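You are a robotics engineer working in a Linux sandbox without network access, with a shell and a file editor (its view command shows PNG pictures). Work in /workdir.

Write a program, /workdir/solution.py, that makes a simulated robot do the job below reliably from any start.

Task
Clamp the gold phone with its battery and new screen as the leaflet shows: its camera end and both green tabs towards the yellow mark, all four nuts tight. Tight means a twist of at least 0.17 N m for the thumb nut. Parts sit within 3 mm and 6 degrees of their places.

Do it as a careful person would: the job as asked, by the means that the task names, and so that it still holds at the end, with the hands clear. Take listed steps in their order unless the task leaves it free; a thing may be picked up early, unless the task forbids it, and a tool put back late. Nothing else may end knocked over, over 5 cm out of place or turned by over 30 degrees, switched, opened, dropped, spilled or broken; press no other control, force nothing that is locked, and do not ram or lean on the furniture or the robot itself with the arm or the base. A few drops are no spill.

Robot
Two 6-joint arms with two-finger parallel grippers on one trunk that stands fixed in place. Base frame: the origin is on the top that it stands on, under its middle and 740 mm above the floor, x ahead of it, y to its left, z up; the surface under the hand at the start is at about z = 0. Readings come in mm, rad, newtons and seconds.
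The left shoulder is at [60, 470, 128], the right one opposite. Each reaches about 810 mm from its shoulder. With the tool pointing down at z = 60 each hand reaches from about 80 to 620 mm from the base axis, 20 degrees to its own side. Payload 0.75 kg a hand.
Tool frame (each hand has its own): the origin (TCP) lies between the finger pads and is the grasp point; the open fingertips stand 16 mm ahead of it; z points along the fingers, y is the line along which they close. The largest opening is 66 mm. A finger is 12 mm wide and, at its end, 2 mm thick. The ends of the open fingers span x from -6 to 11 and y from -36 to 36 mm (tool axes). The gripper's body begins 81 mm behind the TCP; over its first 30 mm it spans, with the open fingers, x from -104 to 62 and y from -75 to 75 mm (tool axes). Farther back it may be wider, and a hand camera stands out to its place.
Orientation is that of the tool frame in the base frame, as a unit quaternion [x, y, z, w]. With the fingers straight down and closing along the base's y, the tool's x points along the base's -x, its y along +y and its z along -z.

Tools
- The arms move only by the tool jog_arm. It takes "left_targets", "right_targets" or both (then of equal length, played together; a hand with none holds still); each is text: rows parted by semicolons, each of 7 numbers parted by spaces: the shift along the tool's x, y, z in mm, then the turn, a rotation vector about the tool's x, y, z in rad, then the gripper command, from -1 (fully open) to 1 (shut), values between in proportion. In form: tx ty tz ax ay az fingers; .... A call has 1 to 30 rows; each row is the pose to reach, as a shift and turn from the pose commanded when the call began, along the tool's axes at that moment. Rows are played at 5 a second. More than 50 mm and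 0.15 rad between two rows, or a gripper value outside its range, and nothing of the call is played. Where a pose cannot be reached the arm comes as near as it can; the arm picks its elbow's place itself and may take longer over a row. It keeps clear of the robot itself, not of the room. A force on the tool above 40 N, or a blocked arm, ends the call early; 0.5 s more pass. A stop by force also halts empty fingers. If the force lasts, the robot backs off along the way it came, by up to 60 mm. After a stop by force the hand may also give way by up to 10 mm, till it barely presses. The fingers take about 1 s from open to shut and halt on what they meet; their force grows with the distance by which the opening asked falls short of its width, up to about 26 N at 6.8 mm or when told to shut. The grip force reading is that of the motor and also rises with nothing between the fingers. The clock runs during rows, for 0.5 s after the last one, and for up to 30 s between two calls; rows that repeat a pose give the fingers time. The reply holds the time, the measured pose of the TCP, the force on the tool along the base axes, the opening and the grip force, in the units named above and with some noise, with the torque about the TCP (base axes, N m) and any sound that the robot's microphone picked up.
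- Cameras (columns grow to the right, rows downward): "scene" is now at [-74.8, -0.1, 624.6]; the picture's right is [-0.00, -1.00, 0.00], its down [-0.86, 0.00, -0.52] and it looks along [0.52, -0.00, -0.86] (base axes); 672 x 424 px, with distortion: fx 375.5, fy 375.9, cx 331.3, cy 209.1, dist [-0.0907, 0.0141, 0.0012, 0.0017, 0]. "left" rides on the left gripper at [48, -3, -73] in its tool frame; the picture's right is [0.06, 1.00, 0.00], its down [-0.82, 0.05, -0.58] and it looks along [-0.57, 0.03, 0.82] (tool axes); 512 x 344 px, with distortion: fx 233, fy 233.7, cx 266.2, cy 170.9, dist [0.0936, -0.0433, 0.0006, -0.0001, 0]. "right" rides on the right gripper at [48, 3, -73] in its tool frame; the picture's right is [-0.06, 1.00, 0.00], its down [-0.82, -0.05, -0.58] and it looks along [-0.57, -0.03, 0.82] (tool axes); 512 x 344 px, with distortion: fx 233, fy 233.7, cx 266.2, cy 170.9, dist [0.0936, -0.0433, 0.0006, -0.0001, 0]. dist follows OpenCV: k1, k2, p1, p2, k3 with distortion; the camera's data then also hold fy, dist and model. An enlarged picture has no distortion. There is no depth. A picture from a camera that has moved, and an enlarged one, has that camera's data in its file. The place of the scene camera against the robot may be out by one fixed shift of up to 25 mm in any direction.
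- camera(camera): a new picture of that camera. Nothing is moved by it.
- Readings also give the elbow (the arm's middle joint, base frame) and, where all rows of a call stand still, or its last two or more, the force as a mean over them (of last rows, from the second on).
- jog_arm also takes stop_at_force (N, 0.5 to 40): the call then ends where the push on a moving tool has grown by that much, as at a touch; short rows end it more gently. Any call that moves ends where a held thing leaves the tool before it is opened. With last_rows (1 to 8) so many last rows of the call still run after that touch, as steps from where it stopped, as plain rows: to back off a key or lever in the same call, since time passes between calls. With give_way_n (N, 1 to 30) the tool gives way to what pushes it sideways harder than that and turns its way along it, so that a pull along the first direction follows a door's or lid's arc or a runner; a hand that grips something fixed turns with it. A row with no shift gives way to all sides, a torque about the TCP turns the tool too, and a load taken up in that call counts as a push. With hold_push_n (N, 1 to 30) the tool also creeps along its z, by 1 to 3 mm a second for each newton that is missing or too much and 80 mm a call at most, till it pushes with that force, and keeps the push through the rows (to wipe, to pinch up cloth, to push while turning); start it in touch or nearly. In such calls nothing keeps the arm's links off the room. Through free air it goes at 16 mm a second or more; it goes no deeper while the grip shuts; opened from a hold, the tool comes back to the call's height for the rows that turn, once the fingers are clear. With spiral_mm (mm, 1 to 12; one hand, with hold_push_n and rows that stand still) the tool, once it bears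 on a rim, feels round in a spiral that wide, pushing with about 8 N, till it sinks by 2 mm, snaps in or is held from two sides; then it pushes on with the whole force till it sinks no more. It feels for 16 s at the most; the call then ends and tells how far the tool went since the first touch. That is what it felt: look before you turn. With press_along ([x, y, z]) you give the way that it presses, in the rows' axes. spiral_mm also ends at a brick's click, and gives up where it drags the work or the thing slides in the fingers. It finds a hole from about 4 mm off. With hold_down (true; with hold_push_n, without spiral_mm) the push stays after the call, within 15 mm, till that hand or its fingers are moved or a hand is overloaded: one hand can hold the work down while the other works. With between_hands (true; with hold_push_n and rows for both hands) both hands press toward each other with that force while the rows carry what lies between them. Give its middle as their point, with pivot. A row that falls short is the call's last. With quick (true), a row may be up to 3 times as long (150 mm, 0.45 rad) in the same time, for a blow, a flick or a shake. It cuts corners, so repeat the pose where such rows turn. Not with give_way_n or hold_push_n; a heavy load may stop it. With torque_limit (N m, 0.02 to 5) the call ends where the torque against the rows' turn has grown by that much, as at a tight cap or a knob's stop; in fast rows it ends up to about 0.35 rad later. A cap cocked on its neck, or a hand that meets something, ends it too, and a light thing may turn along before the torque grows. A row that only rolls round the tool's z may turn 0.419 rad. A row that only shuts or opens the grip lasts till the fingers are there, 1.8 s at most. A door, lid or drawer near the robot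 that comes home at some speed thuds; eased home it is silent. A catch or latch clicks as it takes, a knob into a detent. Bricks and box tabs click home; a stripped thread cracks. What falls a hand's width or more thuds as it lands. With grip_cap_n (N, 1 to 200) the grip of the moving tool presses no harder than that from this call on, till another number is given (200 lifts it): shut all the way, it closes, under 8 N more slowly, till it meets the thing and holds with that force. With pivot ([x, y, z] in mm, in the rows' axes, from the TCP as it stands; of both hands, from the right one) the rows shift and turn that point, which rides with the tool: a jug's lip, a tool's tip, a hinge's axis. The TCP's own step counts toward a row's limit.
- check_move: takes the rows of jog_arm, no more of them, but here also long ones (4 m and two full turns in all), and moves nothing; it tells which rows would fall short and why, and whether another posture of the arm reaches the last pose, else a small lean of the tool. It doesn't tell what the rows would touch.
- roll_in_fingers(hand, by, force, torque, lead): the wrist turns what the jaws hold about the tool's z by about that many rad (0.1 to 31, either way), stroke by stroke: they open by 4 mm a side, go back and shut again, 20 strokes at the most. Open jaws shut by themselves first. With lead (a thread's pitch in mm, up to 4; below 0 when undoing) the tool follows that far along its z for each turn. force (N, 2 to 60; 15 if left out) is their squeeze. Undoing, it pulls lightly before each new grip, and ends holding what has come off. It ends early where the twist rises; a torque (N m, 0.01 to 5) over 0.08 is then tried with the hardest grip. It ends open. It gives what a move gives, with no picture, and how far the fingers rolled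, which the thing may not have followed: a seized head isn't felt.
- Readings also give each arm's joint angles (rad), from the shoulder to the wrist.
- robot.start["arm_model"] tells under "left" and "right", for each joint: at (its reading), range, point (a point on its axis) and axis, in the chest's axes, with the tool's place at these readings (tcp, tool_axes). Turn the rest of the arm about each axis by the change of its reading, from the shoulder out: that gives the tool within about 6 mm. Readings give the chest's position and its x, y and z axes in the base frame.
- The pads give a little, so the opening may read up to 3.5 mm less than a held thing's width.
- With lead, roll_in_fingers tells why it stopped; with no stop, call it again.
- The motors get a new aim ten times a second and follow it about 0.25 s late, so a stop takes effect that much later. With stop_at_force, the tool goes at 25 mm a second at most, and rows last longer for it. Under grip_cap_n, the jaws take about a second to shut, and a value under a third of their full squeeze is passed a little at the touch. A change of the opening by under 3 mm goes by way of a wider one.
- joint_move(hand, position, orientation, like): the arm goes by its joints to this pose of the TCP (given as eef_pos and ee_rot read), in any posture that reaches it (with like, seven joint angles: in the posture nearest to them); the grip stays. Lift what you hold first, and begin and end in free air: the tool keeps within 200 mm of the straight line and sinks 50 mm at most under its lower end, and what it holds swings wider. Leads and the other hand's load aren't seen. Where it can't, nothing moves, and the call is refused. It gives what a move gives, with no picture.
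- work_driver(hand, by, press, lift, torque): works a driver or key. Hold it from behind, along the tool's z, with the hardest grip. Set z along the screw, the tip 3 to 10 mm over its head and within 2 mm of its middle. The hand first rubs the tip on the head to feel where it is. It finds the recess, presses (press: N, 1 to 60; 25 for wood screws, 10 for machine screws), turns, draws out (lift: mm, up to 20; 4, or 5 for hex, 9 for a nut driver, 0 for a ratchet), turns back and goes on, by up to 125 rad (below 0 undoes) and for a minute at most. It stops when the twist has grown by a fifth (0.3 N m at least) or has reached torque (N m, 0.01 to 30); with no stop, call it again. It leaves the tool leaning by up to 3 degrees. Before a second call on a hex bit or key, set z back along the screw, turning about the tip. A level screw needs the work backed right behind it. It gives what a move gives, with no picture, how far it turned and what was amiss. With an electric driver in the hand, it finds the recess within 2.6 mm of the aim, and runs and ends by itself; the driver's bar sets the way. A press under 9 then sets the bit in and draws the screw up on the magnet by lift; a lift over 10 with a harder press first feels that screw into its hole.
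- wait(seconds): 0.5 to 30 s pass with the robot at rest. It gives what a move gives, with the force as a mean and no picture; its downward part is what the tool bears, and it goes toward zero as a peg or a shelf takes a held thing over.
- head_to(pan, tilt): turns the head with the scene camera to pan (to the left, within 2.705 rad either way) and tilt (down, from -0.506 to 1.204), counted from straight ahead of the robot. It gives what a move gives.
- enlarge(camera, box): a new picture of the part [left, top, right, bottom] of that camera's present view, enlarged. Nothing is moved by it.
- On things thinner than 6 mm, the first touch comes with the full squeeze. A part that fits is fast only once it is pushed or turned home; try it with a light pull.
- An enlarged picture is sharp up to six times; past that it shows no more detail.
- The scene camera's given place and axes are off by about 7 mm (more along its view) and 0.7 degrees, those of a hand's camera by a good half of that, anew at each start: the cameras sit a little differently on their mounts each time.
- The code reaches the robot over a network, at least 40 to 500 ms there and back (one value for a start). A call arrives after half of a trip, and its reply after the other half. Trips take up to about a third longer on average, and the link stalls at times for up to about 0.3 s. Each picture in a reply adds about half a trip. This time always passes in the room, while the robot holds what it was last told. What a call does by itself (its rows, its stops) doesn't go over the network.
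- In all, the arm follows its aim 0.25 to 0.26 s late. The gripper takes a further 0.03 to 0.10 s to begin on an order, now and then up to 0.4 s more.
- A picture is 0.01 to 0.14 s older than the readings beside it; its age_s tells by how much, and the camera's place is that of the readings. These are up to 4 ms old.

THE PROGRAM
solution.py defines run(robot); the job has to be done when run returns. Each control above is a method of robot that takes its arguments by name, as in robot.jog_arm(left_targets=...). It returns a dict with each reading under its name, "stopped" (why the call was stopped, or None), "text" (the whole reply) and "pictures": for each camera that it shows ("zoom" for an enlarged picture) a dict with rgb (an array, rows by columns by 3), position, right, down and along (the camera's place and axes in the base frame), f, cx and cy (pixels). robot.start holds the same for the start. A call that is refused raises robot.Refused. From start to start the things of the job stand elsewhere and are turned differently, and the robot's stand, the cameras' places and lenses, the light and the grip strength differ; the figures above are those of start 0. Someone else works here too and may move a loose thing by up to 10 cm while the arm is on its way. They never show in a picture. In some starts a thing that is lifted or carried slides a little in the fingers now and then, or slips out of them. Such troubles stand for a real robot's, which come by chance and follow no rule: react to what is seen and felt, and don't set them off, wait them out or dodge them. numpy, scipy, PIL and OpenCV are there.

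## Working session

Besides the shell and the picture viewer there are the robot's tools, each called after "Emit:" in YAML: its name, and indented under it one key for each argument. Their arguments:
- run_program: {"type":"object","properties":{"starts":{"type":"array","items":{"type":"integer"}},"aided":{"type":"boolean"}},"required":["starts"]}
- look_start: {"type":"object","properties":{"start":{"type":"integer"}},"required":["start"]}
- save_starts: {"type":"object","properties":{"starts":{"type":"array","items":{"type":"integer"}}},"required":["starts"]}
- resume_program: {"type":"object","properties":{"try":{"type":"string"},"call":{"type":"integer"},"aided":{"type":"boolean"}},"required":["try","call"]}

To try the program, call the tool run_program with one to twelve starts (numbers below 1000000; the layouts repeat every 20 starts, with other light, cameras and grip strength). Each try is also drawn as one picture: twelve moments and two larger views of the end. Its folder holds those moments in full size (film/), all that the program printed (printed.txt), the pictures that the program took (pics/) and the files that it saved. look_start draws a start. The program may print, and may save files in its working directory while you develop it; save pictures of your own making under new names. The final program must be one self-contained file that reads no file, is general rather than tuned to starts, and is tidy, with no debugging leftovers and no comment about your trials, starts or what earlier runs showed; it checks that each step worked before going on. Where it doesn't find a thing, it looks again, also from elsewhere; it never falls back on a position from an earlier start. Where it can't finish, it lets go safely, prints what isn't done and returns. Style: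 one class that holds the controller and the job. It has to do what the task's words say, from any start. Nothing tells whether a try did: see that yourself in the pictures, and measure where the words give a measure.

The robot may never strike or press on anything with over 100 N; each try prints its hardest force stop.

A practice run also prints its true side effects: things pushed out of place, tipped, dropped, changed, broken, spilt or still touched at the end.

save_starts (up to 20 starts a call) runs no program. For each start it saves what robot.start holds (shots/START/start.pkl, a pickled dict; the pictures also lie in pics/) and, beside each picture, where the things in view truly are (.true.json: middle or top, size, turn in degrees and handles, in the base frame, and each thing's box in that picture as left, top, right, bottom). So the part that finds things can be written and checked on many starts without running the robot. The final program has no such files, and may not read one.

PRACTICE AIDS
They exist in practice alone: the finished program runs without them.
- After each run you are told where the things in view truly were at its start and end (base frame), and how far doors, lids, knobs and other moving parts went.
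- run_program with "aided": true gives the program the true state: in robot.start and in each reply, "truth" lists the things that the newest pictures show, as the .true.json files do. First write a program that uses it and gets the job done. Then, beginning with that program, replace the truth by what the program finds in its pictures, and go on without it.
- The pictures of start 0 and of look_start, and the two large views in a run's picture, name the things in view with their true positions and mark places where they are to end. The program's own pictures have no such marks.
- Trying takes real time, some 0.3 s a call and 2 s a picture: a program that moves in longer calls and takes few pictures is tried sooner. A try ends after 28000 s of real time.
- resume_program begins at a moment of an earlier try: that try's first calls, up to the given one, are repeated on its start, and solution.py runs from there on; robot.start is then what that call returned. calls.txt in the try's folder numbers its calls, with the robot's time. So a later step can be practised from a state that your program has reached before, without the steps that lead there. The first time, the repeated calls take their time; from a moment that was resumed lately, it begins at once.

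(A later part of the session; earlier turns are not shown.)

```bash
cd /workdir && cat src/h_job.py
```

```text
    # ------------------------------------------------------------ handling a part

    def loose(self, kind):
        return [part for part in self.parts if part.kind == kind and not part.step]

    def forget(self, *parts):
        self.parts = [other for other in self.parts if all(other is not part for part in parts)]

    def sight(self, camera, part, doubt, slack, **options):
        """Fit a part, which may lie so many mm from where it is thought to, to a new picture."""
        room = body(part.shape, part.pose)
        view = self.look(camera, block(*zip(room.low - doubt, room.high + doubt)), part)
        return refit(view, part.shape, part.pose, doubt, slack, **options)

    def on_clamp(self, part):
        return (abs(apply(inverse(self.clamp) @ part.pose, part.shape.middle) - UP * 70) < (75, 100, 50)).all()

    def sight_clamp(self, hand):
        """Locate the clamp from where the hand is. It is fixed, so that takes up what is left of the arm's errors."""
        view, slack = self.look(hand, but=self), (1.5, 1.5, 0.7, 0.004, 0.004, 0.012)
        fit = fit_shape([view], CLAMP, np.eye(4), (5, 3, 2, 1.5), slack)
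        if fit.score < 0.6:
            fit = max(fit, refit(view, CLAMP, np.eye(4), 5, slack), key=lambda fit: fit.score)
        if fit.score < 0.35:
            raise Setback("the clamp can't be made out")
        self.move_clamp(fit.pose)

    def move_clamp(self, T):
        for part in self.parts:
            if part.step:
                part.pose = T @ inverse(self.clamp) @ part.pose
        self.clamp = T

    def holds(self, hand, width):
        return -4.5 < self.reading[f"{hand}_finger_gap"] - width < 2.5

    def check_hold(self, hand):
        """See how the part sits in the fingers now."""
        hold, tool = self.hold, self.tool(hand)
        if not self.holds(hand, hold.width):
            raise Setback(f"the {hold.part.kind} has slipped")
        hold.part.pose = tool @ hold.pose
        fit = self.sight(hand, hold.part, 8, (2, 0.7, 2, 0.02, 0.15, 0.02), axes=tool[:3, :3])
        if fit.score < 0.35:
            raise Setback(f"the {hold.part.kind} can't be made out in the fingers")
        hold.part.pose, hold.pose = fit.pose, inverse(tool) @ fit.pose

    def rise(self, hand):
        self.trim = np.zeros(3)
        self.glide(hand, self.near(hand, raised(self.tool(hand), HOVER)), step=12)

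    def inspect(self, move):
        """Look at a loose part from above; False if what is seen calls for a new plan."""
        hand, part, grip = move.hand, move.part, move.grip.pose
        part.pose, self.opening[hand] = part.pose @ move.take.spin, move.take.opening
        planned = part.pose @ grip
        self.travel(hand, self.near(hand, raised(planned, HOVER)))
        slack = (8, 8, 1.5 if part.shape.radius < 30 else 5, 0.08, 0.08, 0.1)
        fit = self.sight(hand, part, 16, slack, either_way=True)
        if fit.score < 0.45:
            self.forget(part)
            fit, view = self.identify(hand, part.shape, apply(part.pose, part.shape.middle))
            if fit.merit < 0.58 or part.shape.riser or self.taken(view, part.shape, fit):
                self.ruled_out.append(part)
                raise Setback(f"the {part.kind} is not where it was")
            self.note_part(part.kind, fit.pose)
            return False
        part.pose, target = fit.pose, fit.pose @ grip
        cost = self.crowding(hand, raised(target, move.leeway + 1), move.take.opening, self.obstacles(part))
        return cost + self.strain(hand, target, 25) < move.take.cost + 2 and steps_between(planned, target, 4) < 2.5

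    def pick(self, move):
        hand, part, grip = move.hand, move.part, move.grip
        target = part.pose @ grip.pose
        self.glide(hand, self.near(hand, raised(target, 25)), raised(target, 5), step=12, rest=False)
        self.settle(hand, target, 1.3, 0.8)
        if np.linalg.norm(self.miss(hand, target)) > move.leeway + 5:
            raise Setback(f"the hand does not get to the {part.kind}")
        self.set_fingers(hand, 0, grip_cap_n=part.shape.force)
        for _ in range(2):
            if self.reading[f"{hand}_finger_gap"] < grip.width / 2 and part.pose[2, 3] > 4:
                part.pose, target = raised(part.pose, -4), raised(target, -4)
                self.set_fingers(hand, move.take.opening)
                self.glide(hand, target, step=3)
                self.set_fingers(hand, 0)
        if not self.holds(hand, grip.width):
            self.set_fingers(hand, move.take.opening)
            self.forget(part)
            raise Setback(f"the fingers do not meet the {part.kind} as they should")
        tool = self.tool(hand)
        self.hold = Record(hand=hand, part=part, width=grip.width, source=part.pose, taken=tool,
                           pose=inverse(tool) @ part.pose)
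        self.hold.pose[1, 3] -= apply(self.hold.pose @ grip.pose, PAD)[1]
        self.glide(hand, raised(target, 25), step=10, rest=False)

    def release(self, hand, opening):
        part = self.hold.part
        part.pose, self.hold = self.tool(hand) @ self.hold.pose, None
        self.set_fingers(hand, opening)
        self.rise(hand)

    def set_down(self, hand, goal, tool, opening):
        """Put the held part at its goal; if it has turned too far in the fingers, as low from this tool pose."""
        self.travel(hand, self.near(hand, raised(tool, 25)))
        with suppress(Setback):
            self.check_hold(hand)
        points, target = self.hold.part.shape.points, goal @ inverse(self.hold.pose)
        if self.strain(hand, target, 5) == np.inf:
            target = raised(tool, apply(goal, points)[:, 2].min() - apply(tool @ self.hold.pose, points)[:, 2].min())
        with suppress(Setback):
            self.glide(hand, self.near(hand, raised(target, 25)), raised(target, 5), step=10, rest=False)
            self.glide(hand, raised(target, -0.7), step=3)
        self.release(hand, opening)

    def standing_off(self, hand, seat):
        """How far the held part's middle lies from where the seat has it, and how high its highest point."""
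        self.check_hold(hand)
        part = self.hold.part
        points = np.vstack([part.shape.middle, part.shape.points])
        offsets = apply(part.pose, points) - apply(seat, points)
        return offsets[0], offsets[:, 2].max()

    def feed(self, hand, step, seat, floor, target):
        """Lower the held part, which is over its seat, as far as the fingers can follow; False if it catches."""
        drop = max(shortfall(target, floor), step.lead_in)
        first, enters = max(step.entry - 5, drop - 1), drop < step.entry - 2
        self.glide(hand, raised(target, first), step=3)
        if enters and self.miss(hand, target)[2] > first + 2:
            self.sway_down(hand, raised(target, first - 2), 1.3, 2.2, 1.0)
        middle, top = self.standing_off(hand, seat)
        if top > first + 2.8 or np.hypot(*middle[:2]) > (2.8 if enters else 1):
            return False
        for push in (1, 2, 3) if first > drop else ():
            target = raised(target, (seat @ inverse(self.hold.pose) - target)[2, 3])
            drop = max(shortfall(target, floor), step.lead_in)
            self.sway_down(hand, raised(target, drop - push), 1.3 if self.hold.part.shape.radius > 30 else 0.7)
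            middle, top = self.standing_off(hand, seat)
            if middle[2] < drop + 3 and top < max(step.entry - 6, drop + 2.5):
                return np.hypot(*middle[:2]) < 2.8
            downhill = (self.hold.part.pose @ inverse(seat))[:3, 2] * (1, 1, 0)
            target = pose(np.clip(15 * downhill, -1, 1)) @ target
        return first <= drop

    def insert(self, hand, step, spin):
        """Feed the held part into its seat; each time that it catches, draw back and aim a little aside."""
        seat, floor = self.clamp @ step.seat @ spin, self.clamp[2, 3] + step.floor
        for aside in SEEK:
            target = pose(aside) @ seat @ inverse(self.hold.pose)
            above = max(step.entry, shortfall(target, floor)) + 2.5
            self.settle(hand, raised(target, above), 0.5, 1.0, 4)
            if self.feed(hand, step, seat, floor, target):
                return
            tilt = angle_between(self.hold.part.pose[:3, 2], seat[:3, 2])
            self.glide(hand, raised(target, above + 1.5 + tilt * self.hold.part.shape.radius), step=6, rest=False)
        raise Setback(f"the {step.kind} does not go in")

    def seat(self, move, step):
        """Carry the held part to the clamp, put it in and check how it sits."""
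        hand, part, spin = move.hand, move.part, move.leave.spin

        def tool(spin):
            return self.clamp @ step.seat @ spin @ inverse(self.hold.pose)

        self.travel(hand, self.near(hand, raised(tool(spin), step.entry + 14)))
        self.check_hold(hand)
        if self.angles(hand, raised(tool(spin), step.entry + 3)) is None or self.angles(hand, tool(spin)) is None:
            raise Setback(f"the {step.kind} has turned too far in the fingers")
        self.sight_clamp(hand)
        self.insert(hand, step, spin)
        self.release(hand, move.leave.opening)
        part.pose = raised(self.clamp @ step.seat @ spin, step.lead_in)
        fit = self.sight(hand, part, 6, SEATED_SLACK, either_way=not part.shape.round)
        if fit.score < 0.45:
            raise Setback(f"the {step.kind} can't be made out in its seat")
        part.pose = fit.pose
        if not self.seated(step):
            raise Setback(f"the {step.kind} does not sit as it should")

    def seated(self, step):
        """The part that belongs to the step, if any; one that was last seen at the step's seat counts."""
        for part in self.parts:
            if part.step is step:
                return part
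        shape = KINDS[step.kind]
        for part, spin in product(self.loose(step.kind), shape.spins):
            seat = raised(self.clamp @ step.seat @ spin, step.lead_in)
            middle = apply(part.pose, shape.middle) - apply(seat, shape.middle)
            heights = (apply(part.pose, shape.points) - apply(seat, shape.points))[:, 2]
            turn = np.linalg.norm(deviation(seat, part.pose)[3:])
            limits = (3.5, 5, 0.2) if shape.round else (2.5, 3, 0.07)
            if np.less((np.hypot(*middle[:2]), heights.max(), turn), limits).all():
                part.pose, part.step, part.stage = seat, step, STARTED if step.lead_in else IN_PLACE
                return part
        return None

    # ------------------------------------------------------------ turning a nut

    def nut_grip(self, hand, nut):
        """The tool's pose on a nut, with the wrist wound back; it leans only if the stud is far away."""
        T = pose(nut.pose[:3, 3] + UP * (TIP + 3.5), pointing_down())
        pull = (self.near(hand, T, 596) - T)[:3, 3]
        T[:3, :3] = swing(UP, UP * HAND_LENGTH + pull) @ T[:3, :3]
        q = solve_joints(hand, inverse(self.origin) @ T)
        return T @ pose(turn=rot_z(-STROKE / 2 - SIDE[hand] * q[5]))

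    def reach_nut(self, nut):
        """Bring the nearer hand over a nut."""
        hand = min(HANDS, key=lambda hand: np.linalg.norm(apply(self.origin, SHOULDER[hand]) - nut.pose[:3, 3]))
        self.opening[hand] = NUT_OPENING
        self.travel(hand, self.near(hand, raised(self.nut_grip(hand, nut), 25)))
        return hand

    def sight_nut(self, hand, nut):
        """How far above its seat the nut still is."""
        fit = self.sight(hand, nut, 6, (2, 2, 4, 0.02, 0.02, 0.02))
        offset = (fit.pose - self.clamp @ nut.step.seat)[:3, 3]
        if fit.score < 0.4 or np.hypot(*offset[:2]) > 7:
            nut.step = None
            raise Setback("the thumb nut can't be made out on its stud")
        nut.pose = pose(fit.pose[:3, 3])
        return offset[2]

    def grip_nut(self, hand, nut):
        target = self.nut_grip(hand, nut)
        miss = self.miss(hand, target)
        if np.hypot(*miss[:2]) > 1.8 or abs(miss[2]) > 2.2:
            self.settle(hand, target, 1.2, 1.5, 4)
        self.set_fingers(hand, 0, grip_cap_n=200)
        if not self.holds(hand, NUT_WIDTH):
            self.set_fingers(hand, NUT_OPENING)
            raise Setback("the fingers do not meet the thumb nut as they should")

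    def free_nut(self, hand, stopped):
        """Open the fingers and wind the wrist back."""
        self.opening[hand] = NUT_OPENING
        if stopped:
            self.roll(hand, 0)
            self.stay(hand)
        self.roll(hand, -SIDE[hand] * self.command[hand][5] - STROKE / 2)

    def run_down(self, nut):
        """Turn a nut down its stud, stroke by stroke, until it meets its ring."""
        hand = self.reach_nut(nut)
        height = self.sight_nut(hand, nut)
        for _ in range(14):
            self.grip_nut(hand, nut)
            if height > nut.step.lead_in - 1:
                self.glide(hand, raised(self.nut_grip(hand, nut), -2), step=3)
            stopped = self.roll(hand, STROKE, torque_limit=0.15)
            self.free_nut(hand, stopped)
            height = self.sight_nut(hand, nut)
            if stopped and height < 2.5:
                nut.stage = IN_PLACE
                break
        else:
            nut.step, nut.pose = None, self.sight(hand, nut, 6, SEATED_SLACK, either_way=True).pose
        self.rise(hand)

    def tighten(self, nut):
        """Turn a nut on, a little at a time, until the twist is well over what is asked and the wrist's friction."""
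        hand = self.reach_nut(nut)
        if self.sight_nut(hand, nut) < 3:
            self.grip_nut(hand, nut)
            for _ in range(16):
                self.roll(hand, 0.06)
                twisting = self.reading[f"{hand}_torque"] @ forward(hand, self.joints(hand))[:3, 2]
                if not self.holds(hand, NUT_WIDTH):
                    break
                if -twisting > TIGHT_READING:
                    nut.stage = TIGHT
                    break
            self.set_fingers(hand, NUT_OPENING)
        if nut.stage != TIGHT:
            nut.stage = STARTED
        self.rise(hand)

    # ------------------------------------------------------------ the job

    def get_ready(self):
        self.park_both()
        if not any(self.find_clamp(pan, tilt) and self.find_furniture() for pan, tilt in HEAD_AIMS):
            raise Setback("the clamp is not found")
        for hand in HANDS:
            if not (self.calibrate(hand) or self.calibrate(hand)):
                raise Setback(f"the {hand} hand's camera does not make out the clamp")
        self.survey()

    def let_go(self):
        """Put back what is held, if it still is."""
        hold = self.hold
        if hold:
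            self.set_fingers(hold.hand, 0)
            hold.part.mishaps += 1
            if self.reading[f"{hold.hand}_finger_gap"] > 2.5:
                self.set_down(hold.hand, hold.source, hold.taken, hold.width + 10)
            else:
                self.hold = None
                self.forget(hold.part)

    def advance(self, step):
        """Make one move towards a step's end."""
        part = self.seated(step)
        if part is None:
            move = self.plan(step)
            if self.inspect(move) and not self.seated(step):
                self.pick(move)
                if move.goal is None:
                    self.seat(move, step)
                else:
                    goal = move.goal @ move.leave.spin
                    self.set_down(move.hand, goal, goal @ inverse(self.hold.pose), move.leave.opening)
                    move.part.pose = move.rest
        elif part.stage == STARTED:
            self.run_down(part)
        elif part.stage == IN_PLACE and step.lead_in:
            self.tighten(part)

    def reached(self, step, stage):
        return any(part.step is step and part.stage >= stage for part in self.parts)

    def carry_out(self, step, stage, tries=16):
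        upset = False
        for _ in range(tries):
            try:
                if upset:
                    self.let_go()
                    self.survey()
                    upset = False
                self.advance(step)
            except (Setback, self.robot.Refused) as setback:
                print(f"Trying again: {setback}.")
                self.failed_poses += [(hand, self.tool(hand)) for hand in HANDS if hand not in self.parked]
                upset = True
            if self.reached(step, stage):
                return
        raise Setback(f"the {step.kind} could not be put on")

    def run(self):
        work = [(step, IN_PLACE) for step in STEPS] + [(step, TIGHT) for step in STEPS if step.lead_in]
        try:
            self.get_ready()
            for step, stage in work:
                self.carry_out(step, stage)
        except (Setback, self.robot.Refused) as setback:
            print(f"Giving up: {setback}.")
        for finish in (self.let_go, self.park_both):
            with suppress(Setback, self.robot.Refused):
                finish()
        left = [("tighten a " if stage == TIGHT else "put on a ") + step.kind
                for step, stage in work if not self.reached(step, stage)]
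        print(f"Not done: {', '.join(left)}." if left else "The phone is clamped and all four nuts are tight.")


def run(robot):
    ClampJob(robot).run()
```

```bash
cd /workdir && cat src/g_plan.py src/f_survey.py
```

```text
    # ------------------------------------------------------------ planning

    def strain(self, hand, T, rise):
        """How awkward it is for the arm to come down to this tool pose from so far above it: by its joints,
        its nearness to its own shoulder, its lean, and how often things went wrong in that pose."""
        if T[2, 2] > -0.55 or abs(T[2, 1]) > 0.4:
            return np.inf
        low, q = self.angles(hand, T), self.angles(hand, raised(T, rise))
        if low is None or q is None or q[2] < 0.42:
            return np.inf
        apart = np.hypot(*(apply(forward(hand, low), (0, 0, -50)) - SHOULDER[hand])[:2])
        excess = np.maximum([1 - q[2], 0.7 - q[4], q[4] - 1.9, abs(q[5]) - 2.4, 192 - apart], 0)
        failures = sum(side == hand and np.hypot(*(T - other)[:2, 3]) < 12 and (T * other)[:3, :3].sum() > 2.97
                       for side, other in self.failed_poses)
        return excess ** 2 @ (9, 6, 10, 4, 0.025) + 0.02 * abs(q[5]) + 7 * (1 + T[2, 2]) + 5 * failures

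    def crowding(self, hand, T, opening, obstacles):
        """How near the hand comes to things on its way down to this tool pose."""
        cost = 0.0
        for height, needed, wanted in ((0, 0.3, 0.3), (4, 1.5, 4.5), (14, 2, 6), (30, 2, 6)):
            for piece, more in zip(self.hand_bodies(hand, raised(T, height), opening), (0, 8)):
                room = min(piece.low[2], clearance(piece, obstacles, wanted + 2 * more))
                if room < needed + more:
                    return np.inf
                cost += 0.15 * max(wanted + 2 * more - room, 0) / (1 + more / 2)
        return cost

    def reaching(self, shape, T, obstacles, rise, slits, floor=-np.inf):
        """A function that gives, for a hand and a grip, the best way to a part at this pose: its cost,
        the part's spin and the fingers' opening (slits: how much wider than the part, the best first)."""
        @lru_cache(None)
        def best(hand, index):
            grip, result = shape.grips[index], Record(cost=np.inf)
            tools = [T @ spin @ grip.pose for spin in shape.spins]
            strains = [self.strain(hand, tool, rise) for tool in tools]
            for k, (rank, slit) in product(np.argsort(strains), enumerate(slits)):
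                cost, spin, opening = strains[k] + 0.6 * rank, shape.spins[k], min(grip.width + slit, MAX_GAP)
                if cost < result.cost - 0.05:
                    cost += self.crowding(hand, raised(tools[k], shortfall(tools[k], floor)), opening, obstacles)
                    if cost < result.cost:
                        result = Record(cost=cost, spin=spin, opening=opening)
            return result
        return best

    def cheapest(self, shape, start, end):
        """The best hand and grip to take a part in one of these ways and set it down in one of those."""
        result = Record(cost=np.inf)
        for hand, (index, grip) in product(HANDS, enumerate(shape.grips)):
            if grip.cost + start(hand, index).cost < result.cost:
                cost = grip.cost + start(hand, index).cost + end(hand, index).cost
                if cost < result.cost:
                    result = Record(cost=cost, hand=hand, grip=grip, take=start(hand, index), leave=end(hand, index))
        return result

    def free_places(self, part):
        """Bare patches of table or board, with room for this part, that both hands reach."""
        shape, places, obstacles = part.shape, [], self.obstacles(part)
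        things = [other for other in obstacles if other is not self.board[0]]
        for place in apply(self.origin, block(range(130, 340, 15), range(-120, 121, 20), [0])):
            disc = place * (1, 1, 0) + prism(circle(shape.radius + 10, count=8), 60, 60)
            heights = [60 - height_above(point[None], self.board) for point in disc[::2]]
            patch = body(make_shape([post(shape.radius, 0, 30, place[:2])]))
            room = clearance(patch, things, 45)
            if np.ptp(heights) < 1 and room > 18:
                reach = max(np.linalg.norm((apply(self.origin, SHOULDER[hand]) - place)[:2]) for hand in HANDS)
                places.append((max(reach, 520) - 3 * room, place * (1, 1, 0) + UP * max(heights[0], 0)))
        chosen = []
        for _, place in sorted(places, key=lambda option: option[0]):
            if all(np.linalg.norm(place - other) > 50 for other in chosen):
                chosen.append(place)
        return chosen[:3]

    def best_move(self, step, leeway):
        """The best move that brings a loose part to the step's seat or, failing that, nearer to it.
        leeway: by how much the fingertips may land too early on what lies beside the part."""
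        shape, moves, loose = KINDS[step.kind], [], self.loose(step.kind)
        loose = [part for part in loose if self.on_clamp(part)] or loose
        starts = [self.reaching(shape, raised(part.pose, leeway), self.obstacles(part), 25, (12, 7)) for part in loose]
        seat = self.reaching(shape, raised(self.clamp @ step.seat, step.lead_in), self.obstacles(), step.entry + 5,
                             (6,), self.clamp[2, 3] + step.floor + leeway)

        def consider(move, part, penalty, goal=None, rest=None):
            move.cost += penalty + part.mishaps
            move.part, move.goal, move.rest, move.leeway = part, goal, rest, leeway
            moves.append(move)

        def best():
            return min(moves, key=lambda move: move.cost, default=Record(cost=np.inf))

        def stage(part, start, penalty, goal, rest):
            obstacles = self.obstacles(part)
            move = self.cheapest(shape, start, self.reaching(shape, goal, obstacles, 25, (10,)))
            if rest[2, 2] > 0.5 and move.cost + penalty < best().cost:
                move.cost += self.cheapest(shape, self.reaching(shape, rest, obstacles, 25, (12,)), seat).cost
            consider(move, part, penalty, goal, rest)

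        for part, start in zip(loose, starts):
            consider(self.cheapest(shape, start, seat), part, 0)
            for u, v in QUARTERS if shape.riser and best().cost > 3 and not self.on_clamp(part) else ():
                nudged = part.pose @ pose((7 * u, 20 * v, 0))
                stage(part, start, 2, nudged, nudged)
        for stance, (part, start), tip in product(shape.stances, zip(loose, starts), TIPS):
            upright, rise, tipped = stance[2, 2] > 0.5, stance[2, 2] - part.pose[2, 2], tip[2, 2] < 1
            penalty = 3 + 2 * tipped + (0 if upright else 12 if rise > 0.5 else 20)
            if best().cost < penalty + 0.5 or rise < (0.5 if tipped else -0.3):
                continue
            for place in self.free_places(part):
                for heading in turns(1 if shape.round and upright and not tipped else 12):
                    poses = (standing(shape, place, heading @ turn @ stance) for turn in (tip, np.eye(3)))
                    stage(part, start, penalty, *poses)
                if best().cost < penalty + 3:
                    break
        return best()

    def plan(self, step):
        for leeway in (0, 2.5, 6):
            move = self.best_move(step, leeway)
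            if move.cost < np.inf:
                return move
        self.forget(*self.loose(step.kind))
        raise Setback(f"no {step.kind} is found within reach")
    # ------------------------------------------------------------ finding the parts

    def rested(self, shape, T, eye, riser, piled):
        """The pose slid along the line of sight until the part lies on a riser this high or on whatever is under it."""
        things = [body(CLAMP, self.clamp)] + [body(part.shape, part.pose) for part in self.parts if piled or part.step]
        for _ in range(3):
            ray, points = apply(T, shape.middle) - eye, apply(raised(T, 30), shape.points)
            fall = min(height_above(points, self.board) - riser, height_above(points, things))
            T = pose(ray / ray[2] * (30 - fall)) @ T
        return T

    def identify(self, camera, shape, place, along=None):
        """The best fit to a close look of a part that stands or leans, in any of its ways, at about this place
        and, if known, along this heading. Also that look."""
        reach, small = shape.radius + 16, shape.radius < 30
        view = self.look(camera, place + block((-reach, reach), (-reach, reach), (-15, 15)))
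        scale, eye = magnification(view, place), view.camera[:3, 3]
        headings = [a for a in np.arange(0, 360, 10 if small else 4) * DEG
                    if along is None or abs(np.sin(a - along)) < 0.3]
        stances = [(stance, 0.02 if small else 0.1, 0.03 * (k > 0)) for k, stance in enumerate(shape.stances)]
        stances += ([(rot_x(a * DEG), 0.3, 0.1) for a in (25, 55, -25, 150)] if small else
                    [(rot(np.array(lean) * DEG), 0.1, 0) for lean in ((9, 0, 0), (-9, 0, 0), (0, 12, 0), (0, -12, 0))])
        fits = []
        for stance, tilt, doubt in stances:
            middle = apply(self.rested(shape, pose(place, stance) @ pose(-shape.middle), eye, shape.riser, False),
                           shape.middle)
            trials = [pose(middle, rot_z(heading) @ stance) @ pose(-shape.middle)
                      for heading in ([0] if shape.round and abs(stance[2, 2]) > 0.99 else headings)]
            fit = locate(view, shape, trials, 16 * scale, max(2, scale),
                         (20, 20, 2 if small else 6, tilt, tilt, 0.2))
            rests = [self.rested(shape, fit.pose, eye, riser, not small) for riser in {shape.riser, 0}]
            fit = max((fit_shape([view], shape, T, (3, 2), (9, 9, 0.5, tilt, tilt, 0.2)) for T in rests),
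                      key=lambda fit: fit.merit + 0.005 * fit.pose[2, 3])
            fit.merit = (fit.merit - doubt) * min(fit.count / 25, 1)
            fits.append(fit)
            if fit.merit > 0.7:
                break
        return max(fits, key=lambda fit: fit.merit), view

    def chart(self, camera):
        """A new picture with a grid of places on the table in it and its pixels' colours."""
        view = self.look(camera)
        board = block(range(-130, 130, 8), range(-390, 390, 8), [9.5])
        board = board[inside(view, project(view, board)) & ~hidden(board, view.camera[:3, 3], view.blockers, 0.7)]
        grey = np.median(sample(view.rgb, project(view, board[None]))[0], axis=0)
        places = level_grid(np.arange(-500, 500, CELL), np.arange(-720, 720, CELL), 15)
        pixels, features = project(view, places), colour_features(view.rgb, grey)
        if self.table is None:
            blue = np.linalg.norm((sample(features, pixels) - TABLE_BLUE) * (1, 1, 0.3), axis=-1) < 0.13
            blue = cv2.morphologyEx(np.uint8(blue & inside(view, pixels)), cv2.MORPH_OPEN, np.ones((9, 9)))
            self.table = cv2.fillConvexPoly(np.zeros_like(blue), cv2.convexHull(cv2.findNonZero(blue)), 1) > 0
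        return Record(camera=camera, view=view, grey=grey, places=places, pixels=pixels, features=features)

    def note_part(self, kind, T):
        self.parts.append(Record(kind=kind, shape=KINDS[kind], pose=T, step=None, stage=None, mishaps=0))

    def search(self, chart, kind, thorough):
        """Look closely at the patches of a part's colour that nothing known explains, till enough are found.
        A thorough search takes in the top of what is already in the clamp."""
        shape, doubtful = KINDS[kind], []
        alike, untried = likeness(chart.features, shape.colour), self.table & inside(chart.view, chart.pixels)
        while self.missing(kind) and len(doubtful) < 7:
            known = [body(part.shape, part.pose) for part in self.parts
                     if not (thorough and part.step and part.kind != kind)]
            free = 1 - cv2.dilate(silhouettes(chart.view, self.furniture + known), np.ones((3, 3)))
            cell, heading = best_patch(sample(alike * free, chart.pixels) * untried, shape.patch, CELL)
            place = chart.places[cell]
            fit, close = self.identify(chart.camera, shape, place, heading if max(shape.patch) > 30 else None)
            despite_glare = shape.round and fit.merit > 0.75
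            coloured = despite_glare or 0.12 < colour_share(close, chart.grey, shape, fit.pose) < 1.3
            fit.merit *= coloured and not self.taken(chart.view, shape, fit)
            if fit.merit > 0.58:
                self.note_part(kind, fit.pose)
            else:
                untried &= np.linalg.norm(chart.places - place, axis=-1) > min(shape.patch) + 6
                doubtful.append(fit)
        for fit in sorted(doubtful, key=lambda fit: -fit.merit):
            if self.missing(kind) and fit.merit > 0.45 and not self.taken(chart.view, shape, fit):
                self.note_part(kind, fit.pose)

    def search_seat(self, chart):
        """A part that slipped over its pins or studs may have slid down them."""
        step = next(step for step in STEPS if not self.seated(step))
        part = Record(kind=step.kind, shape=KINDS[step.kind], pose=raised(step.seat, step.lead_in))
        if self.missing(step.kind) and not part.shape.riser:
            fit = self.sight(chart.camera, part, 4, SEATED_SLACK)
            if fit.score > 0.6 and colour_share(chart.view, chart.grey, part.shape, fit.pose) > 0.12:
                self.note_part(step.kind, fit.pose)

    def missing(self, kind):
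        return sum(step.kind == kind for step in STEPS) - sum(part.kind == kind for part in self.parts)

    def taken(self, view, shape, fit):
        """Whether a known part accounts for what was seen in that direction, or a poor fit there was ruled out."""
        eye = view.camera[:3, 3]
        way = unit(apply(fit.pose, shape.middle) - eye)
        return any(np.linalg.norm(np.cross(apply(part.pose, part.shape.middle) - eye, way))
                   < (12 if part.shape is shape else 0 if part.step else 6)
                   for part in self.parts + (self.ruled_out if fit.merit < 0.75 else []))

    def find_missing(self, chart, thorough):
        if len(self.parts) < len(STEPS):
            self.search_seat(chart)
        for kind in sorted(KINDS, key=lambda kind: -max(KINDS[kind].patch)):
            self.search(chart, kind, thorough)
        return len(self.parts) == len(STEPS)

    def still_there(self, chart, part):
        if self.on_clamp(part):
            fit = self.sight("scene", part, 6, SEATED_SLACK)
            if fit.score < 0.4:
                return False
            part.pose = fit.pose
        in_view = inside(chart.view, project(chart.view, part.pose[:3, 3]))
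        return not in_view or colour_share(chart.view, chart.grey, part.shape, part.pose) > 0.1

    def survey(self):
        """With the hands aside, check that all is where it was and find what is not: first with the head's
        camera, then over the clamp with a hand's, then with the head turned to either side."""
        self.park_both()
        self.move_clamp(np.eye(4))
        chart = self.chart("scene")
        self.forget(*(part for part in self.parts if not part.step and not self.still_there(chart, part)))
        if self.find_missing(chart, False):
            return
        for hand in HANDS:
            self.opening[hand] = MAX_GAP
            for T in self.viewpoints(hand, 2, 190):
                self.travel(hand, T, 40)
                if self.find_missing(self.chart(hand), True):
                    return
        self.park_both()
        self.ruled_out = []
        for pan, tilt in HEAD_AIMS[::-1]:
            if self.find_clamp(pan, tilt) and len(self.parts) < len(STEPS):
                self.find_missing(self.chart("scene"), True)
```

```bash
cd /workdir && cat src/e_control.py
```

```text
# ---------------------------------------------------------------- the job

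CELL, HOVER = 3.0, 45.0
STROKE, NUT_WIDTH, NUT_OPENING, TIGHT_READING = 5.5, 24.0, 40.0, 0.36
SEATED_SLACK = (1.5, 1.5, 2, 0.04, 0.04, 0.04)
HEAD_AIMS = ((0, 0.95), (0.35, 0.9), (-0.35, 0.9))
SEEK = [np.zeros(3)] * 3 + [turn @ (1.3, 0, 0) for turn in turns(4)] + [np.zeros(3)] * 3


class Setback(Exception):
    """Something did not go as planned; the step is begun again from a new look."""


def pace(length):
    """The share of a way, this many full steps long, done at each row; it eases in and out."""
    rows = np.arange(int(np.ceil(length + 1.5)) if length > 0.05 else 1)
    speeds = np.minimum(1, np.minimum(rows + 0.6, rows[::-1] + 0.4) / 1.6)
    return np.cumsum(speeds) / speeds.sum()


def trimmed(T, shift):
    """The tool pose with its fingertips shifted; sideways by the wrist alone, which has the least play."""
    x, y, z = shift @ T[:3, :3]
    wrist = pose((0, 0, z - HAND_LENGTH), rot(np.array([-y, x, 0]) / (HAND_LENGTH + TIP)))
    return T @ wrist @ pose((0, 0, HAND_LENGTH))


def shortfall(T, floor):
    """How far a tool pose must be raised to keep the fingertips above this height."""
    return max(floor - apply(T, [(-2, 0, TIP), (8, 0, TIP)])[:, 2].min(), 0.0)


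def steps_between(T, other, step):
    change = deviation(T, other)
    return max(np.linalg.norm(change[:3]) / step, np.linalg.norm(change[3:]) / 0.125)


class ClampJob:
    def __init__(self, robot):
        self.robot, self.reading = robot, robot.start
        self.origin = np.eye(4)
        self.offsets = {hand: np.zeros(6) for hand in HANDS}
        self.mount = dict(CAMERA_MOUNT)
        self.command = {hand: self.joints(hand) for hand in HANDS}
        self.trim = np.zeros(3)
        self.opening = {hand: MAX_GAP for hand in HANDS}
        self.parked = set()
        self.clamp = np.eye(4)
        self.scene = self.table = self.hold = None
        self.sightings, self.furniture, self.board = [], [], []
        self.parts, self.ruled_out, self.failed_poses = [], [], []

    # ------------------------------------------------------------ moving an arm

    def call(self, name, **arguments):
        reply = getattr(self.robot, name)(**arguments)
        if "left_eef_pos" in reply:
            self.reading = reply
        return reply

    def joints(self, hand):
        """The joint readings, refined by the finer reading of the tool's pose."""
        q = np.array(self.reading[f"{hand}_joint angles"], float)[[0, 1, 3, 4, 5, 6]]
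        read = pose(self.reading[f"{hand}_eef_pos"], Rotation.from_quat(self.reading[f"{hand}_ee_rot"]).as_matrix())
        T, weight = forward(hand, q), np.repeat([10, 1500], 3)
        slopes = np.array([deviation(T, forward(hand, q + nudge * 1e-5)) * weight for nudge in np.eye(6)]) / 1e-5
        return q + np.linalg.solve(slopes @ slopes.T + 1e6 * np.eye(6), slopes @ (deviation(T, read) * weight))

    def tool(self, hand, q=None):
        """Where the tool truly is, now or at these joint readings."""
        return self.origin @ forward(hand, (self.joints(hand) if q is None else q) + self.offsets[hand])

    def angles(self, hand, T):
        """The joint readings that put the tool at this pose; None if the arm can't take it."""
        q = solve_joints(hand, inverse(self.origin) @ T)
        if q is not None and (JOINT_LOW < q).all() and (q < JOINT_HIGH).all():
            return q - self.offsets[hand]
        return None

    def near(self, hand, T, reach=604.0):
        return self.origin @ within_reach(hand, inverse(self.origin) @ T, reach)

    def send(self, hand, commands, **options):
        """Play joint commands as rows; if the robot stops early, tell why."""
        rows, before = [], self.command[hand]
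        for q in commands:
            count = int(steps_between(forward(hand, before), forward(hand, q), 41) / 1.17) + 1
            rows += list(np.linspace(before, q, count + 1)[1:])
            before = q
        self.parked.discard(hand)
        for first in range(0, len(rows), 30):
            start, batch = inverse(forward(hand, self.command[hand])), rows[first:first + 30]
            grip = 1 - 2 * self.opening[hand] / MAX_GAP
            text = ";".join(" ".join(f"{value:.6f}" for value in (*untwist(start @ forward(hand, q)), grip))
                            for q in batch)
            self.command[hand] = batch[-1]
            stopped = self.call("jog_arm", **{f"{hand}_targets": text}, **options)["stopped"]
            if stopped:
                self.stay(hand)
                return stopped
        return None

    def stay(self, hand):
        """Command the arm to where it is, which after a stop is the only way to know its command."""
        q = self.joints(hand)
        self.joint_move(hand, q - sag_and_play(q)[0])

    def lead(self, hand, path, rest=True):
        """Lead the joints along a path of readings, commanding each ahead by its sag and play."""
        if any(q is None for q in path):
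            raise Setback("a pose is out of reach")
        before, way, commands = self.joints(hand), np.zeros(6), []
        for q in path:
            moves = abs(q - before) > np.where(way == 0, (2.5e-3, 1e-3, 1e-3, 3e-4, 3e-4, 3e-3), 3e-4)
            way, before = np.where(moves, np.sign(q - before), way), np.where(moves, q, before)
            sag, play = sag_and_play(before)
            commands.append(before - sag + way * play)
        pause = 1 if before[2] > 0.75 else 6  # a nearly straight arm is slow to arrive
        stopped = self.send(hand, commands + (commands[-1:] * pause + [before - sag]) * rest)
        if stopped:
            raise Setback(stopped)

    def straight(self, hand, start, target, step=36):
        change = deviation(start, target)
        return [self.angles(hand, self.near(hand, displaced(start, change * share)))
                for share in pace(steps_between(start, target, step))]

    def glide(self, hand, *targets, step=36, rest=True):
        """Move the tool in straight lines through the targets, by at most step mm a row."""
        poses = [self.tool(hand)] + [trimmed(target, self.trim) for target in targets]
        path = [q for start, end in zip(poses, poses[1:]) for q in self.straight(hand, start, end, step)]
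        self.lead(hand, path, rest)

    def sway_down(self, hand, target, *radii):
        """Sink to the target with the fingertips circling, once at each radius, so that a held part finds its way."""
        rows = [(height, radii[0]) for height in np.arange(self.miss(hand, target)[2], 0, -1.2)]
        rows += [(0, radius) for radius in radii for _ in range(6)] + [(0, 0)]
        poses = [trimmed(raised(target, height), self.trim + rot_z(row)[:, 0] * radius)
                 for row, (height, radius) in enumerate(rows)]
        self.lead(hand, [self.angles(hand, self.near(hand, T)) for T in poses])

    def miss(self, hand, target):
        """How far the fingertips lie from where the target has them."""
        return apply(self.tool(hand), PAD) - apply(target, PAD)

    def settle(self, hand, target, sideways, upright, tries=6):
        """Come down onto the target again and again, aiming better, until within these distances of it."""
        for attempt in range(tries):
            self.glide(hand, *[raised(target, 4)] * (attempt > 0), target, step=4)
            miss, patience = self.miss(hand, target), 1 + attempt / tries
            if np.hypot(*miss[:2]) < sideways * patience and abs(miss[2]) < upright * patience:
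                return True
            self.trim = np.clip(self.trim - miss * (0.8 if attempt < 2 else 0.5), -6, 6)
        return False

    def set_fingers(self, hand, opening, **options):
        self.opening[hand] = min(opening, MAX_GAP)
        self.send(hand, [self.command[hand]] * 2, **options)

    def roll(self, hand, angle, **options):
        """Set the fingers, then turn the last joint alone, clockwise; if the robot stops early, tell why."""
        grip = 1 - 2 * self.opening[hand] / MAX_GAP
        rows = [f"0 0 0 0 0 {angle * share:.5f} {grip:.5f}" for share in (0, *pace(abs(angle) / 0.41))]
        self.command[hand] = self.command[hand] + SIDE[hand] * angle * np.eye(6)[5]
        return self.call("jog_arm", **{f"{hand}_targets": ";".join(rows)}, **options)["stopped"]

    def joint_move(self, hand, q):
        T = forward(hand, q)
        self.call("joint_move", hand=hand, position=T[:3, 3].tolist(), like=np.insert(q, 2, 0).tolist(),
                  orientation=Rotation.from_matrix(T[:3, :3]).as_quat().tolist())
        self.command[hand] = q

    def hand_bodies(self, hand, T, opening=None):
        gap = self.reading[f"{hand}_finger_gap"] if opening is None else opening
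        return [body(fingers(round(gap)), T), body(PALM, T)]

    def obstacles(self, but=None):
        held = self.hold and self.hold.part
        return self.furniture + self.board + [body(CLAMP, self.clamp)] * bool(self.board and but is not self) + [
            body(part.shape, part.pose) for part in self.parts if part is not but and part is not held]

    def route(self, hand, target, margin):
        """A path to the target that rises, swings over what is in the way and comes down again."""
        start, obstacles = self.tool(hand), self.obstacles()

        def free(q):
            T = self.tool(hand, q)
            moving = self.hand_bodies(hand, T)
            moving += [body(self.hold.part.shape, T @ self.hold.pose)] if self.hold else []
            return all(min(piece.low[2], clearance(piece, obstacles, margin)) >= margin for piece in moving)

        for rise, pull in product((0, 20, 45, 75, 110, 160), (0, 0.3, 0.6)):
            top = max(start[2, 3], target[2, 3]) + rise
            over = [self.near(hand, raised(T, top - T[2, 3]), 603) for T in (start, target)]
            ends = [self.angles(hand, T) for T in over]
            if any(q is None for q in ends):
                continue
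            bend = pull * np.array([0, -1, 1, 0, 0, 0])
            curve = [ends[0] + (ends[1] - ends[0]) * t + bend * 4 * t * (1 - t) for t in np.linspace(0, 1, 25)]
            poses = [forward(hand, q) for q in curve]
            done = np.cumsum([0] + [steps_between(a, b, 36) + 1e-6 for a, b in zip(poses, poses[1:])])
            swing_over = [np.array([np.interp(share * done[-1], done, joint) for joint in np.transpose(curve)])
                          for share in pace(done[-1])]
            path = self.straight(hand, start, over[0]) + swing_over + self.straight(hand, over[1], target)
            if all(q is not None for q in path) and all(free(q) for q in curve):
                return path
        return None

    def travel(self, hand, target, margin=14):
        other = HANDS[hand == "left"]
        if other not in self.parked:
            self.park(other)
        path, self.trim = self.route(hand, target, margin), np.zeros(3)
        if path is None:
            raise Setback("there is no free way")
        self.lead(hand, path)

    def park(self, hand):
        """Move a hand aside, out of the scene camera's and the other hand's way."""
        q = solve_joints(hand, pose(SHOULDER[hand] + (270, 0, 130), pointing_down()))
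        path = self.route(hand, self.tool(hand, q), 25) if self.board else None
        if path is not None:
            self.lead(hand, path)
        self.joint_move(hand, q)
        self.parked.add(hand)

    def park_both(self):
        for hand in sorted(set(HANDS) - self.parked, key=lambda hand: self.tool(hand)[2, 3]):
            self.park(hand)

    # ------------------------------------------------------------ looking

    def look(self, camera, points=None, but=None):
        """A new picture, enlarged round the points if some are given."""
        blockers = self.obstacles(but)
        if camera == "scene":
            place = self.scene.camera
        else:
            place = self.tool(camera) @ self.mount[camera]
            blockers += self.hand_bodies(camera, self.tool(camera))[:1]
            if self.hold and self.hold.part is not but:
                blockers.append(body(self.hold.part.shape, self.tool(camera) @ self.hold.pose))
        if points is not None:
            lens = self.scene if camera == "scene" else make_view(self.robot.start["pictures"][camera], place)
            pixels = project(lens, points).clip(0, lens.size - 1)
            low, high = pixels.min(0), pixels.max(0)
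            half = lens.size / 2 * max(*((high - low) / lens.size), magnification(lens, points.mean(0)) / 4.5, 1 / 6)
            if half[0] < 0.4 * lens.size[0]:
                middle = np.clip((low + high) / 2, half + 1, lens.size - half - 2)
                box = np.r_[middle - half, middle + half].round().astype(int).tolist()
                return make_view(self.call("enlarge", camera=camera, box=box)["pictures"]["zoom"], place, blockers)
        return make_view(self.call("camera", camera=camera)["pictures"][camera], place, blockers)

    def find_clamp(self, pan, tilt):
        """Turn the head and find the clamp, a dark plate on a light board; that gives the scene camera's pose.
        The first time it also sets the work frame."""
        self.call("head_to", pan=pan, tilt=tilt)
        picture = self.call("camera", camera="scene")["pictures"]["scene"]
        self.scene = view = make_view(picture, self.origin @ stated_pose(picture))
        if self.board:
            places, headings = [self.clamp[:3, 3]], [self.clamp[:3, :3]]
        else:
            grid, headings = level_grid(range(160, 650, 5), range(-400, 400, 5), PLATE_TOP), turns(120)
            brightness = sample(view.image.max(2), project(view, grid))
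            darkness = cv2.blur(brightness, (64, 64)) - cv2.GaussianBlur(brightness, (0, 0), 10)
            places = [place * (1, 1, 0) for place, _ in peaks(darkness, grid, 90, 4)]
        for place in places:
            close = self.look("scene", place + block((-130, 130), (-130, 130), (0, 60)), self)
            trials = [pose(place, turn) for turn in headings]
            fit = locate(close, CLAMP, trials, 90 if self.board else 50, 4, (30, 30, 25, 0.02, 0.02, 0.1), 8)
            if fit.merit > 0.6:
                if not self.board:
                    self.origin = inverse(flattened(fit.pose)) @ self.origin
                view.camera = self.clamp @ inverse(fit.pose) @ view.camera
                return True
        return False

    def find_furniture(self):
        """Locate the board under the clamp and the leaflet that leans behind it."""
        view, ahead = self.scene, self.origin[:3, :3]
        board = locate(view, BOARD, [pose(turn=rot_z(a * DEG)) for a in range(-9, 10, 3)], 24, 1.5,
                       (30, 30, 1, 0.002, 0.002, 0.05))
        trials = [pose(ahead @ (160, 0, 4), ahead @ rot_z((a - 90) * DEG) @ rot_x(60 * DEG)) for a in (-6, 0, 6)]
        leaflet = locate(view, LEAFLET, trials, 30, 1.5, (30, 30, 2, 0.05, 0.05, 0.1))
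        self.board = [body(BOARD, flattened(board.pose))]
        self.furniture = [body(LEAFLET, leaflet.pose)] + [body(shape, self.origin) for shape in TRUNK]
        return board.score > 0.4

    def viewpoints(self, hand, count, distance=130):
        """Tool poses, as unlike as can be, from which the hand's camera sees the clamp."""
        obstacles, options = self.obstacles(), []
        for turn, lean, tip in product(turns(12), (-35, -10, 15, 35), (-25, 0, 25)):
            T = pose((0, 0, 30), turn @ pointing_down(0, lean * DEG) @ rot_x(tip * DEG)) @ pose((25, 0, -distance))
            q = self.angles(hand, T)
            if (q is not None and q[2] > 0.5 and q[4] > 0.5 and abs(q[5]) < 2.4
                    and all(clearance(piece, obstacles, 45) >= 45 for piece in self.hand_bodies(hand, T))):
                options.append((T, q * (2, 2, 1.5, 1, 1, 0.6)))
        chosen = [min(options, key=lambda option: option[0][2, 2] + abs(option[1][5]))]
        while len(chosen) < count:
            chosen.append(max(options, key=lambda option: min(np.linalg.norm(option[1] - q) for _, q in chosen)))
        return [T for T, _ in chosen[:1] + sorted(chosen[1:], key=lambda option: option[1][5])]

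    def note_sighting(self, hand, view, fit, on_clamp):
        spread = np.linalg.inv(fit.information + 1e-3 * np.eye(6))
        spread += np.diag([0.25 if on_clamp else 0.1] * 3 + [1.5e-3] * 3) ** 2
        self.sightings.append(Record(hand=hand, q=self.joints(hand), on_clamp=on_clamp, axes=fit.pose[:3, :3].T,
                                     seen=inverse(fit.pose) @ view.camera,
                                     weight=np.linalg.cholesky(np.linalg.inv(spread)).T))
        self.solve_errors()

    def calibrate(self, hand):
        """Look at the clamp from several sides to find the arm's and its camera's errors. In the mean of
        these pictures only the fingers are sharp, which tells where they are against the camera."""
        seen, pictures = 0, []
        for T in self.viewpoints(hand, 7):
            self.travel(hand, T, 40)
            view = self.look(hand)
            view.blockers = self.hand_bodies(hand, self.tool(hand), MAX_GAP - 8)[:1]
            trials = [pose((0, 0, z), rot_z(a * DEG)) for z in (-20, 0, 20) for a in (-8, -4, 0, 4, 8)]
            fit = locate(view, CLAMP, trials, 40 if seen else 75, 4, (30, 30, 30, 0.1, 0.1, 0.1))
            pictures.append(view.image)
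            if fit.score > 0.5:
                self.note_sighting(hand, view, fit, True)
                seen += 1
        view.image, view.camera, view.blockers, view.slopes = np.mean(pictures, axis=0), self.mount[hand], [], {}
        trials = [pose((0, 0, z), rot_z(a * DEG)) for z in range(-6, 7, 3) for a in (-2, 0, 2)]
        fit = locate(view, fingers(MAX_GAP), trials, 16, 1.5, (6, 6, 6, 0.005, 0.005, 0.03), 8)
        self.note_sighting(hand, view, fit, False)
        return seen >= 4 and fit.score > 0.5

    def solve_errors(self):
        """Fit the base's place, the joints' offsets and the cameras' mounts to all sightings."""
        expected = np.r_[40, 40, 1.2, 0.04, ([0.02, 0.015, 0.015, 0.04, 0.04, 0.04] + [6] * 3 + [0.008] * 3) * 2]
        start = pose(self.origin[:3, 3] * (1, 1, 0), self.origin[:3, :3])

        def residuals(x):
            self.origin = start @ pose(x[:3], rot_z(x[3]))
            for hand, errors in zip(HANDS, x[4:].reshape(2, 12)):
                self.offsets[hand], self.mount[hand] = errors[:6], displaced(CAMERA_MOUNT[hand], errors[6:])
            rows = [x / expected]
            for s in self.sightings:
                camera = self.tool(s.hand, s.q) @ self.mount[s.hand] if s.on_clamp else self.mount[s.hand]
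                rows.append(s.weight @ deviation(np.eye(4), s.seen @ inverse(camera), s.axes))
            return np.concatenate(rows)

        residuals(least_squares(residuals, np.zeros(len(expected)), x_scale=expected, loss="soft_l1", f_scale=2).x)
        self.furniture[1:] = [body(shape, self.origin) for shape in TRUNK]
```

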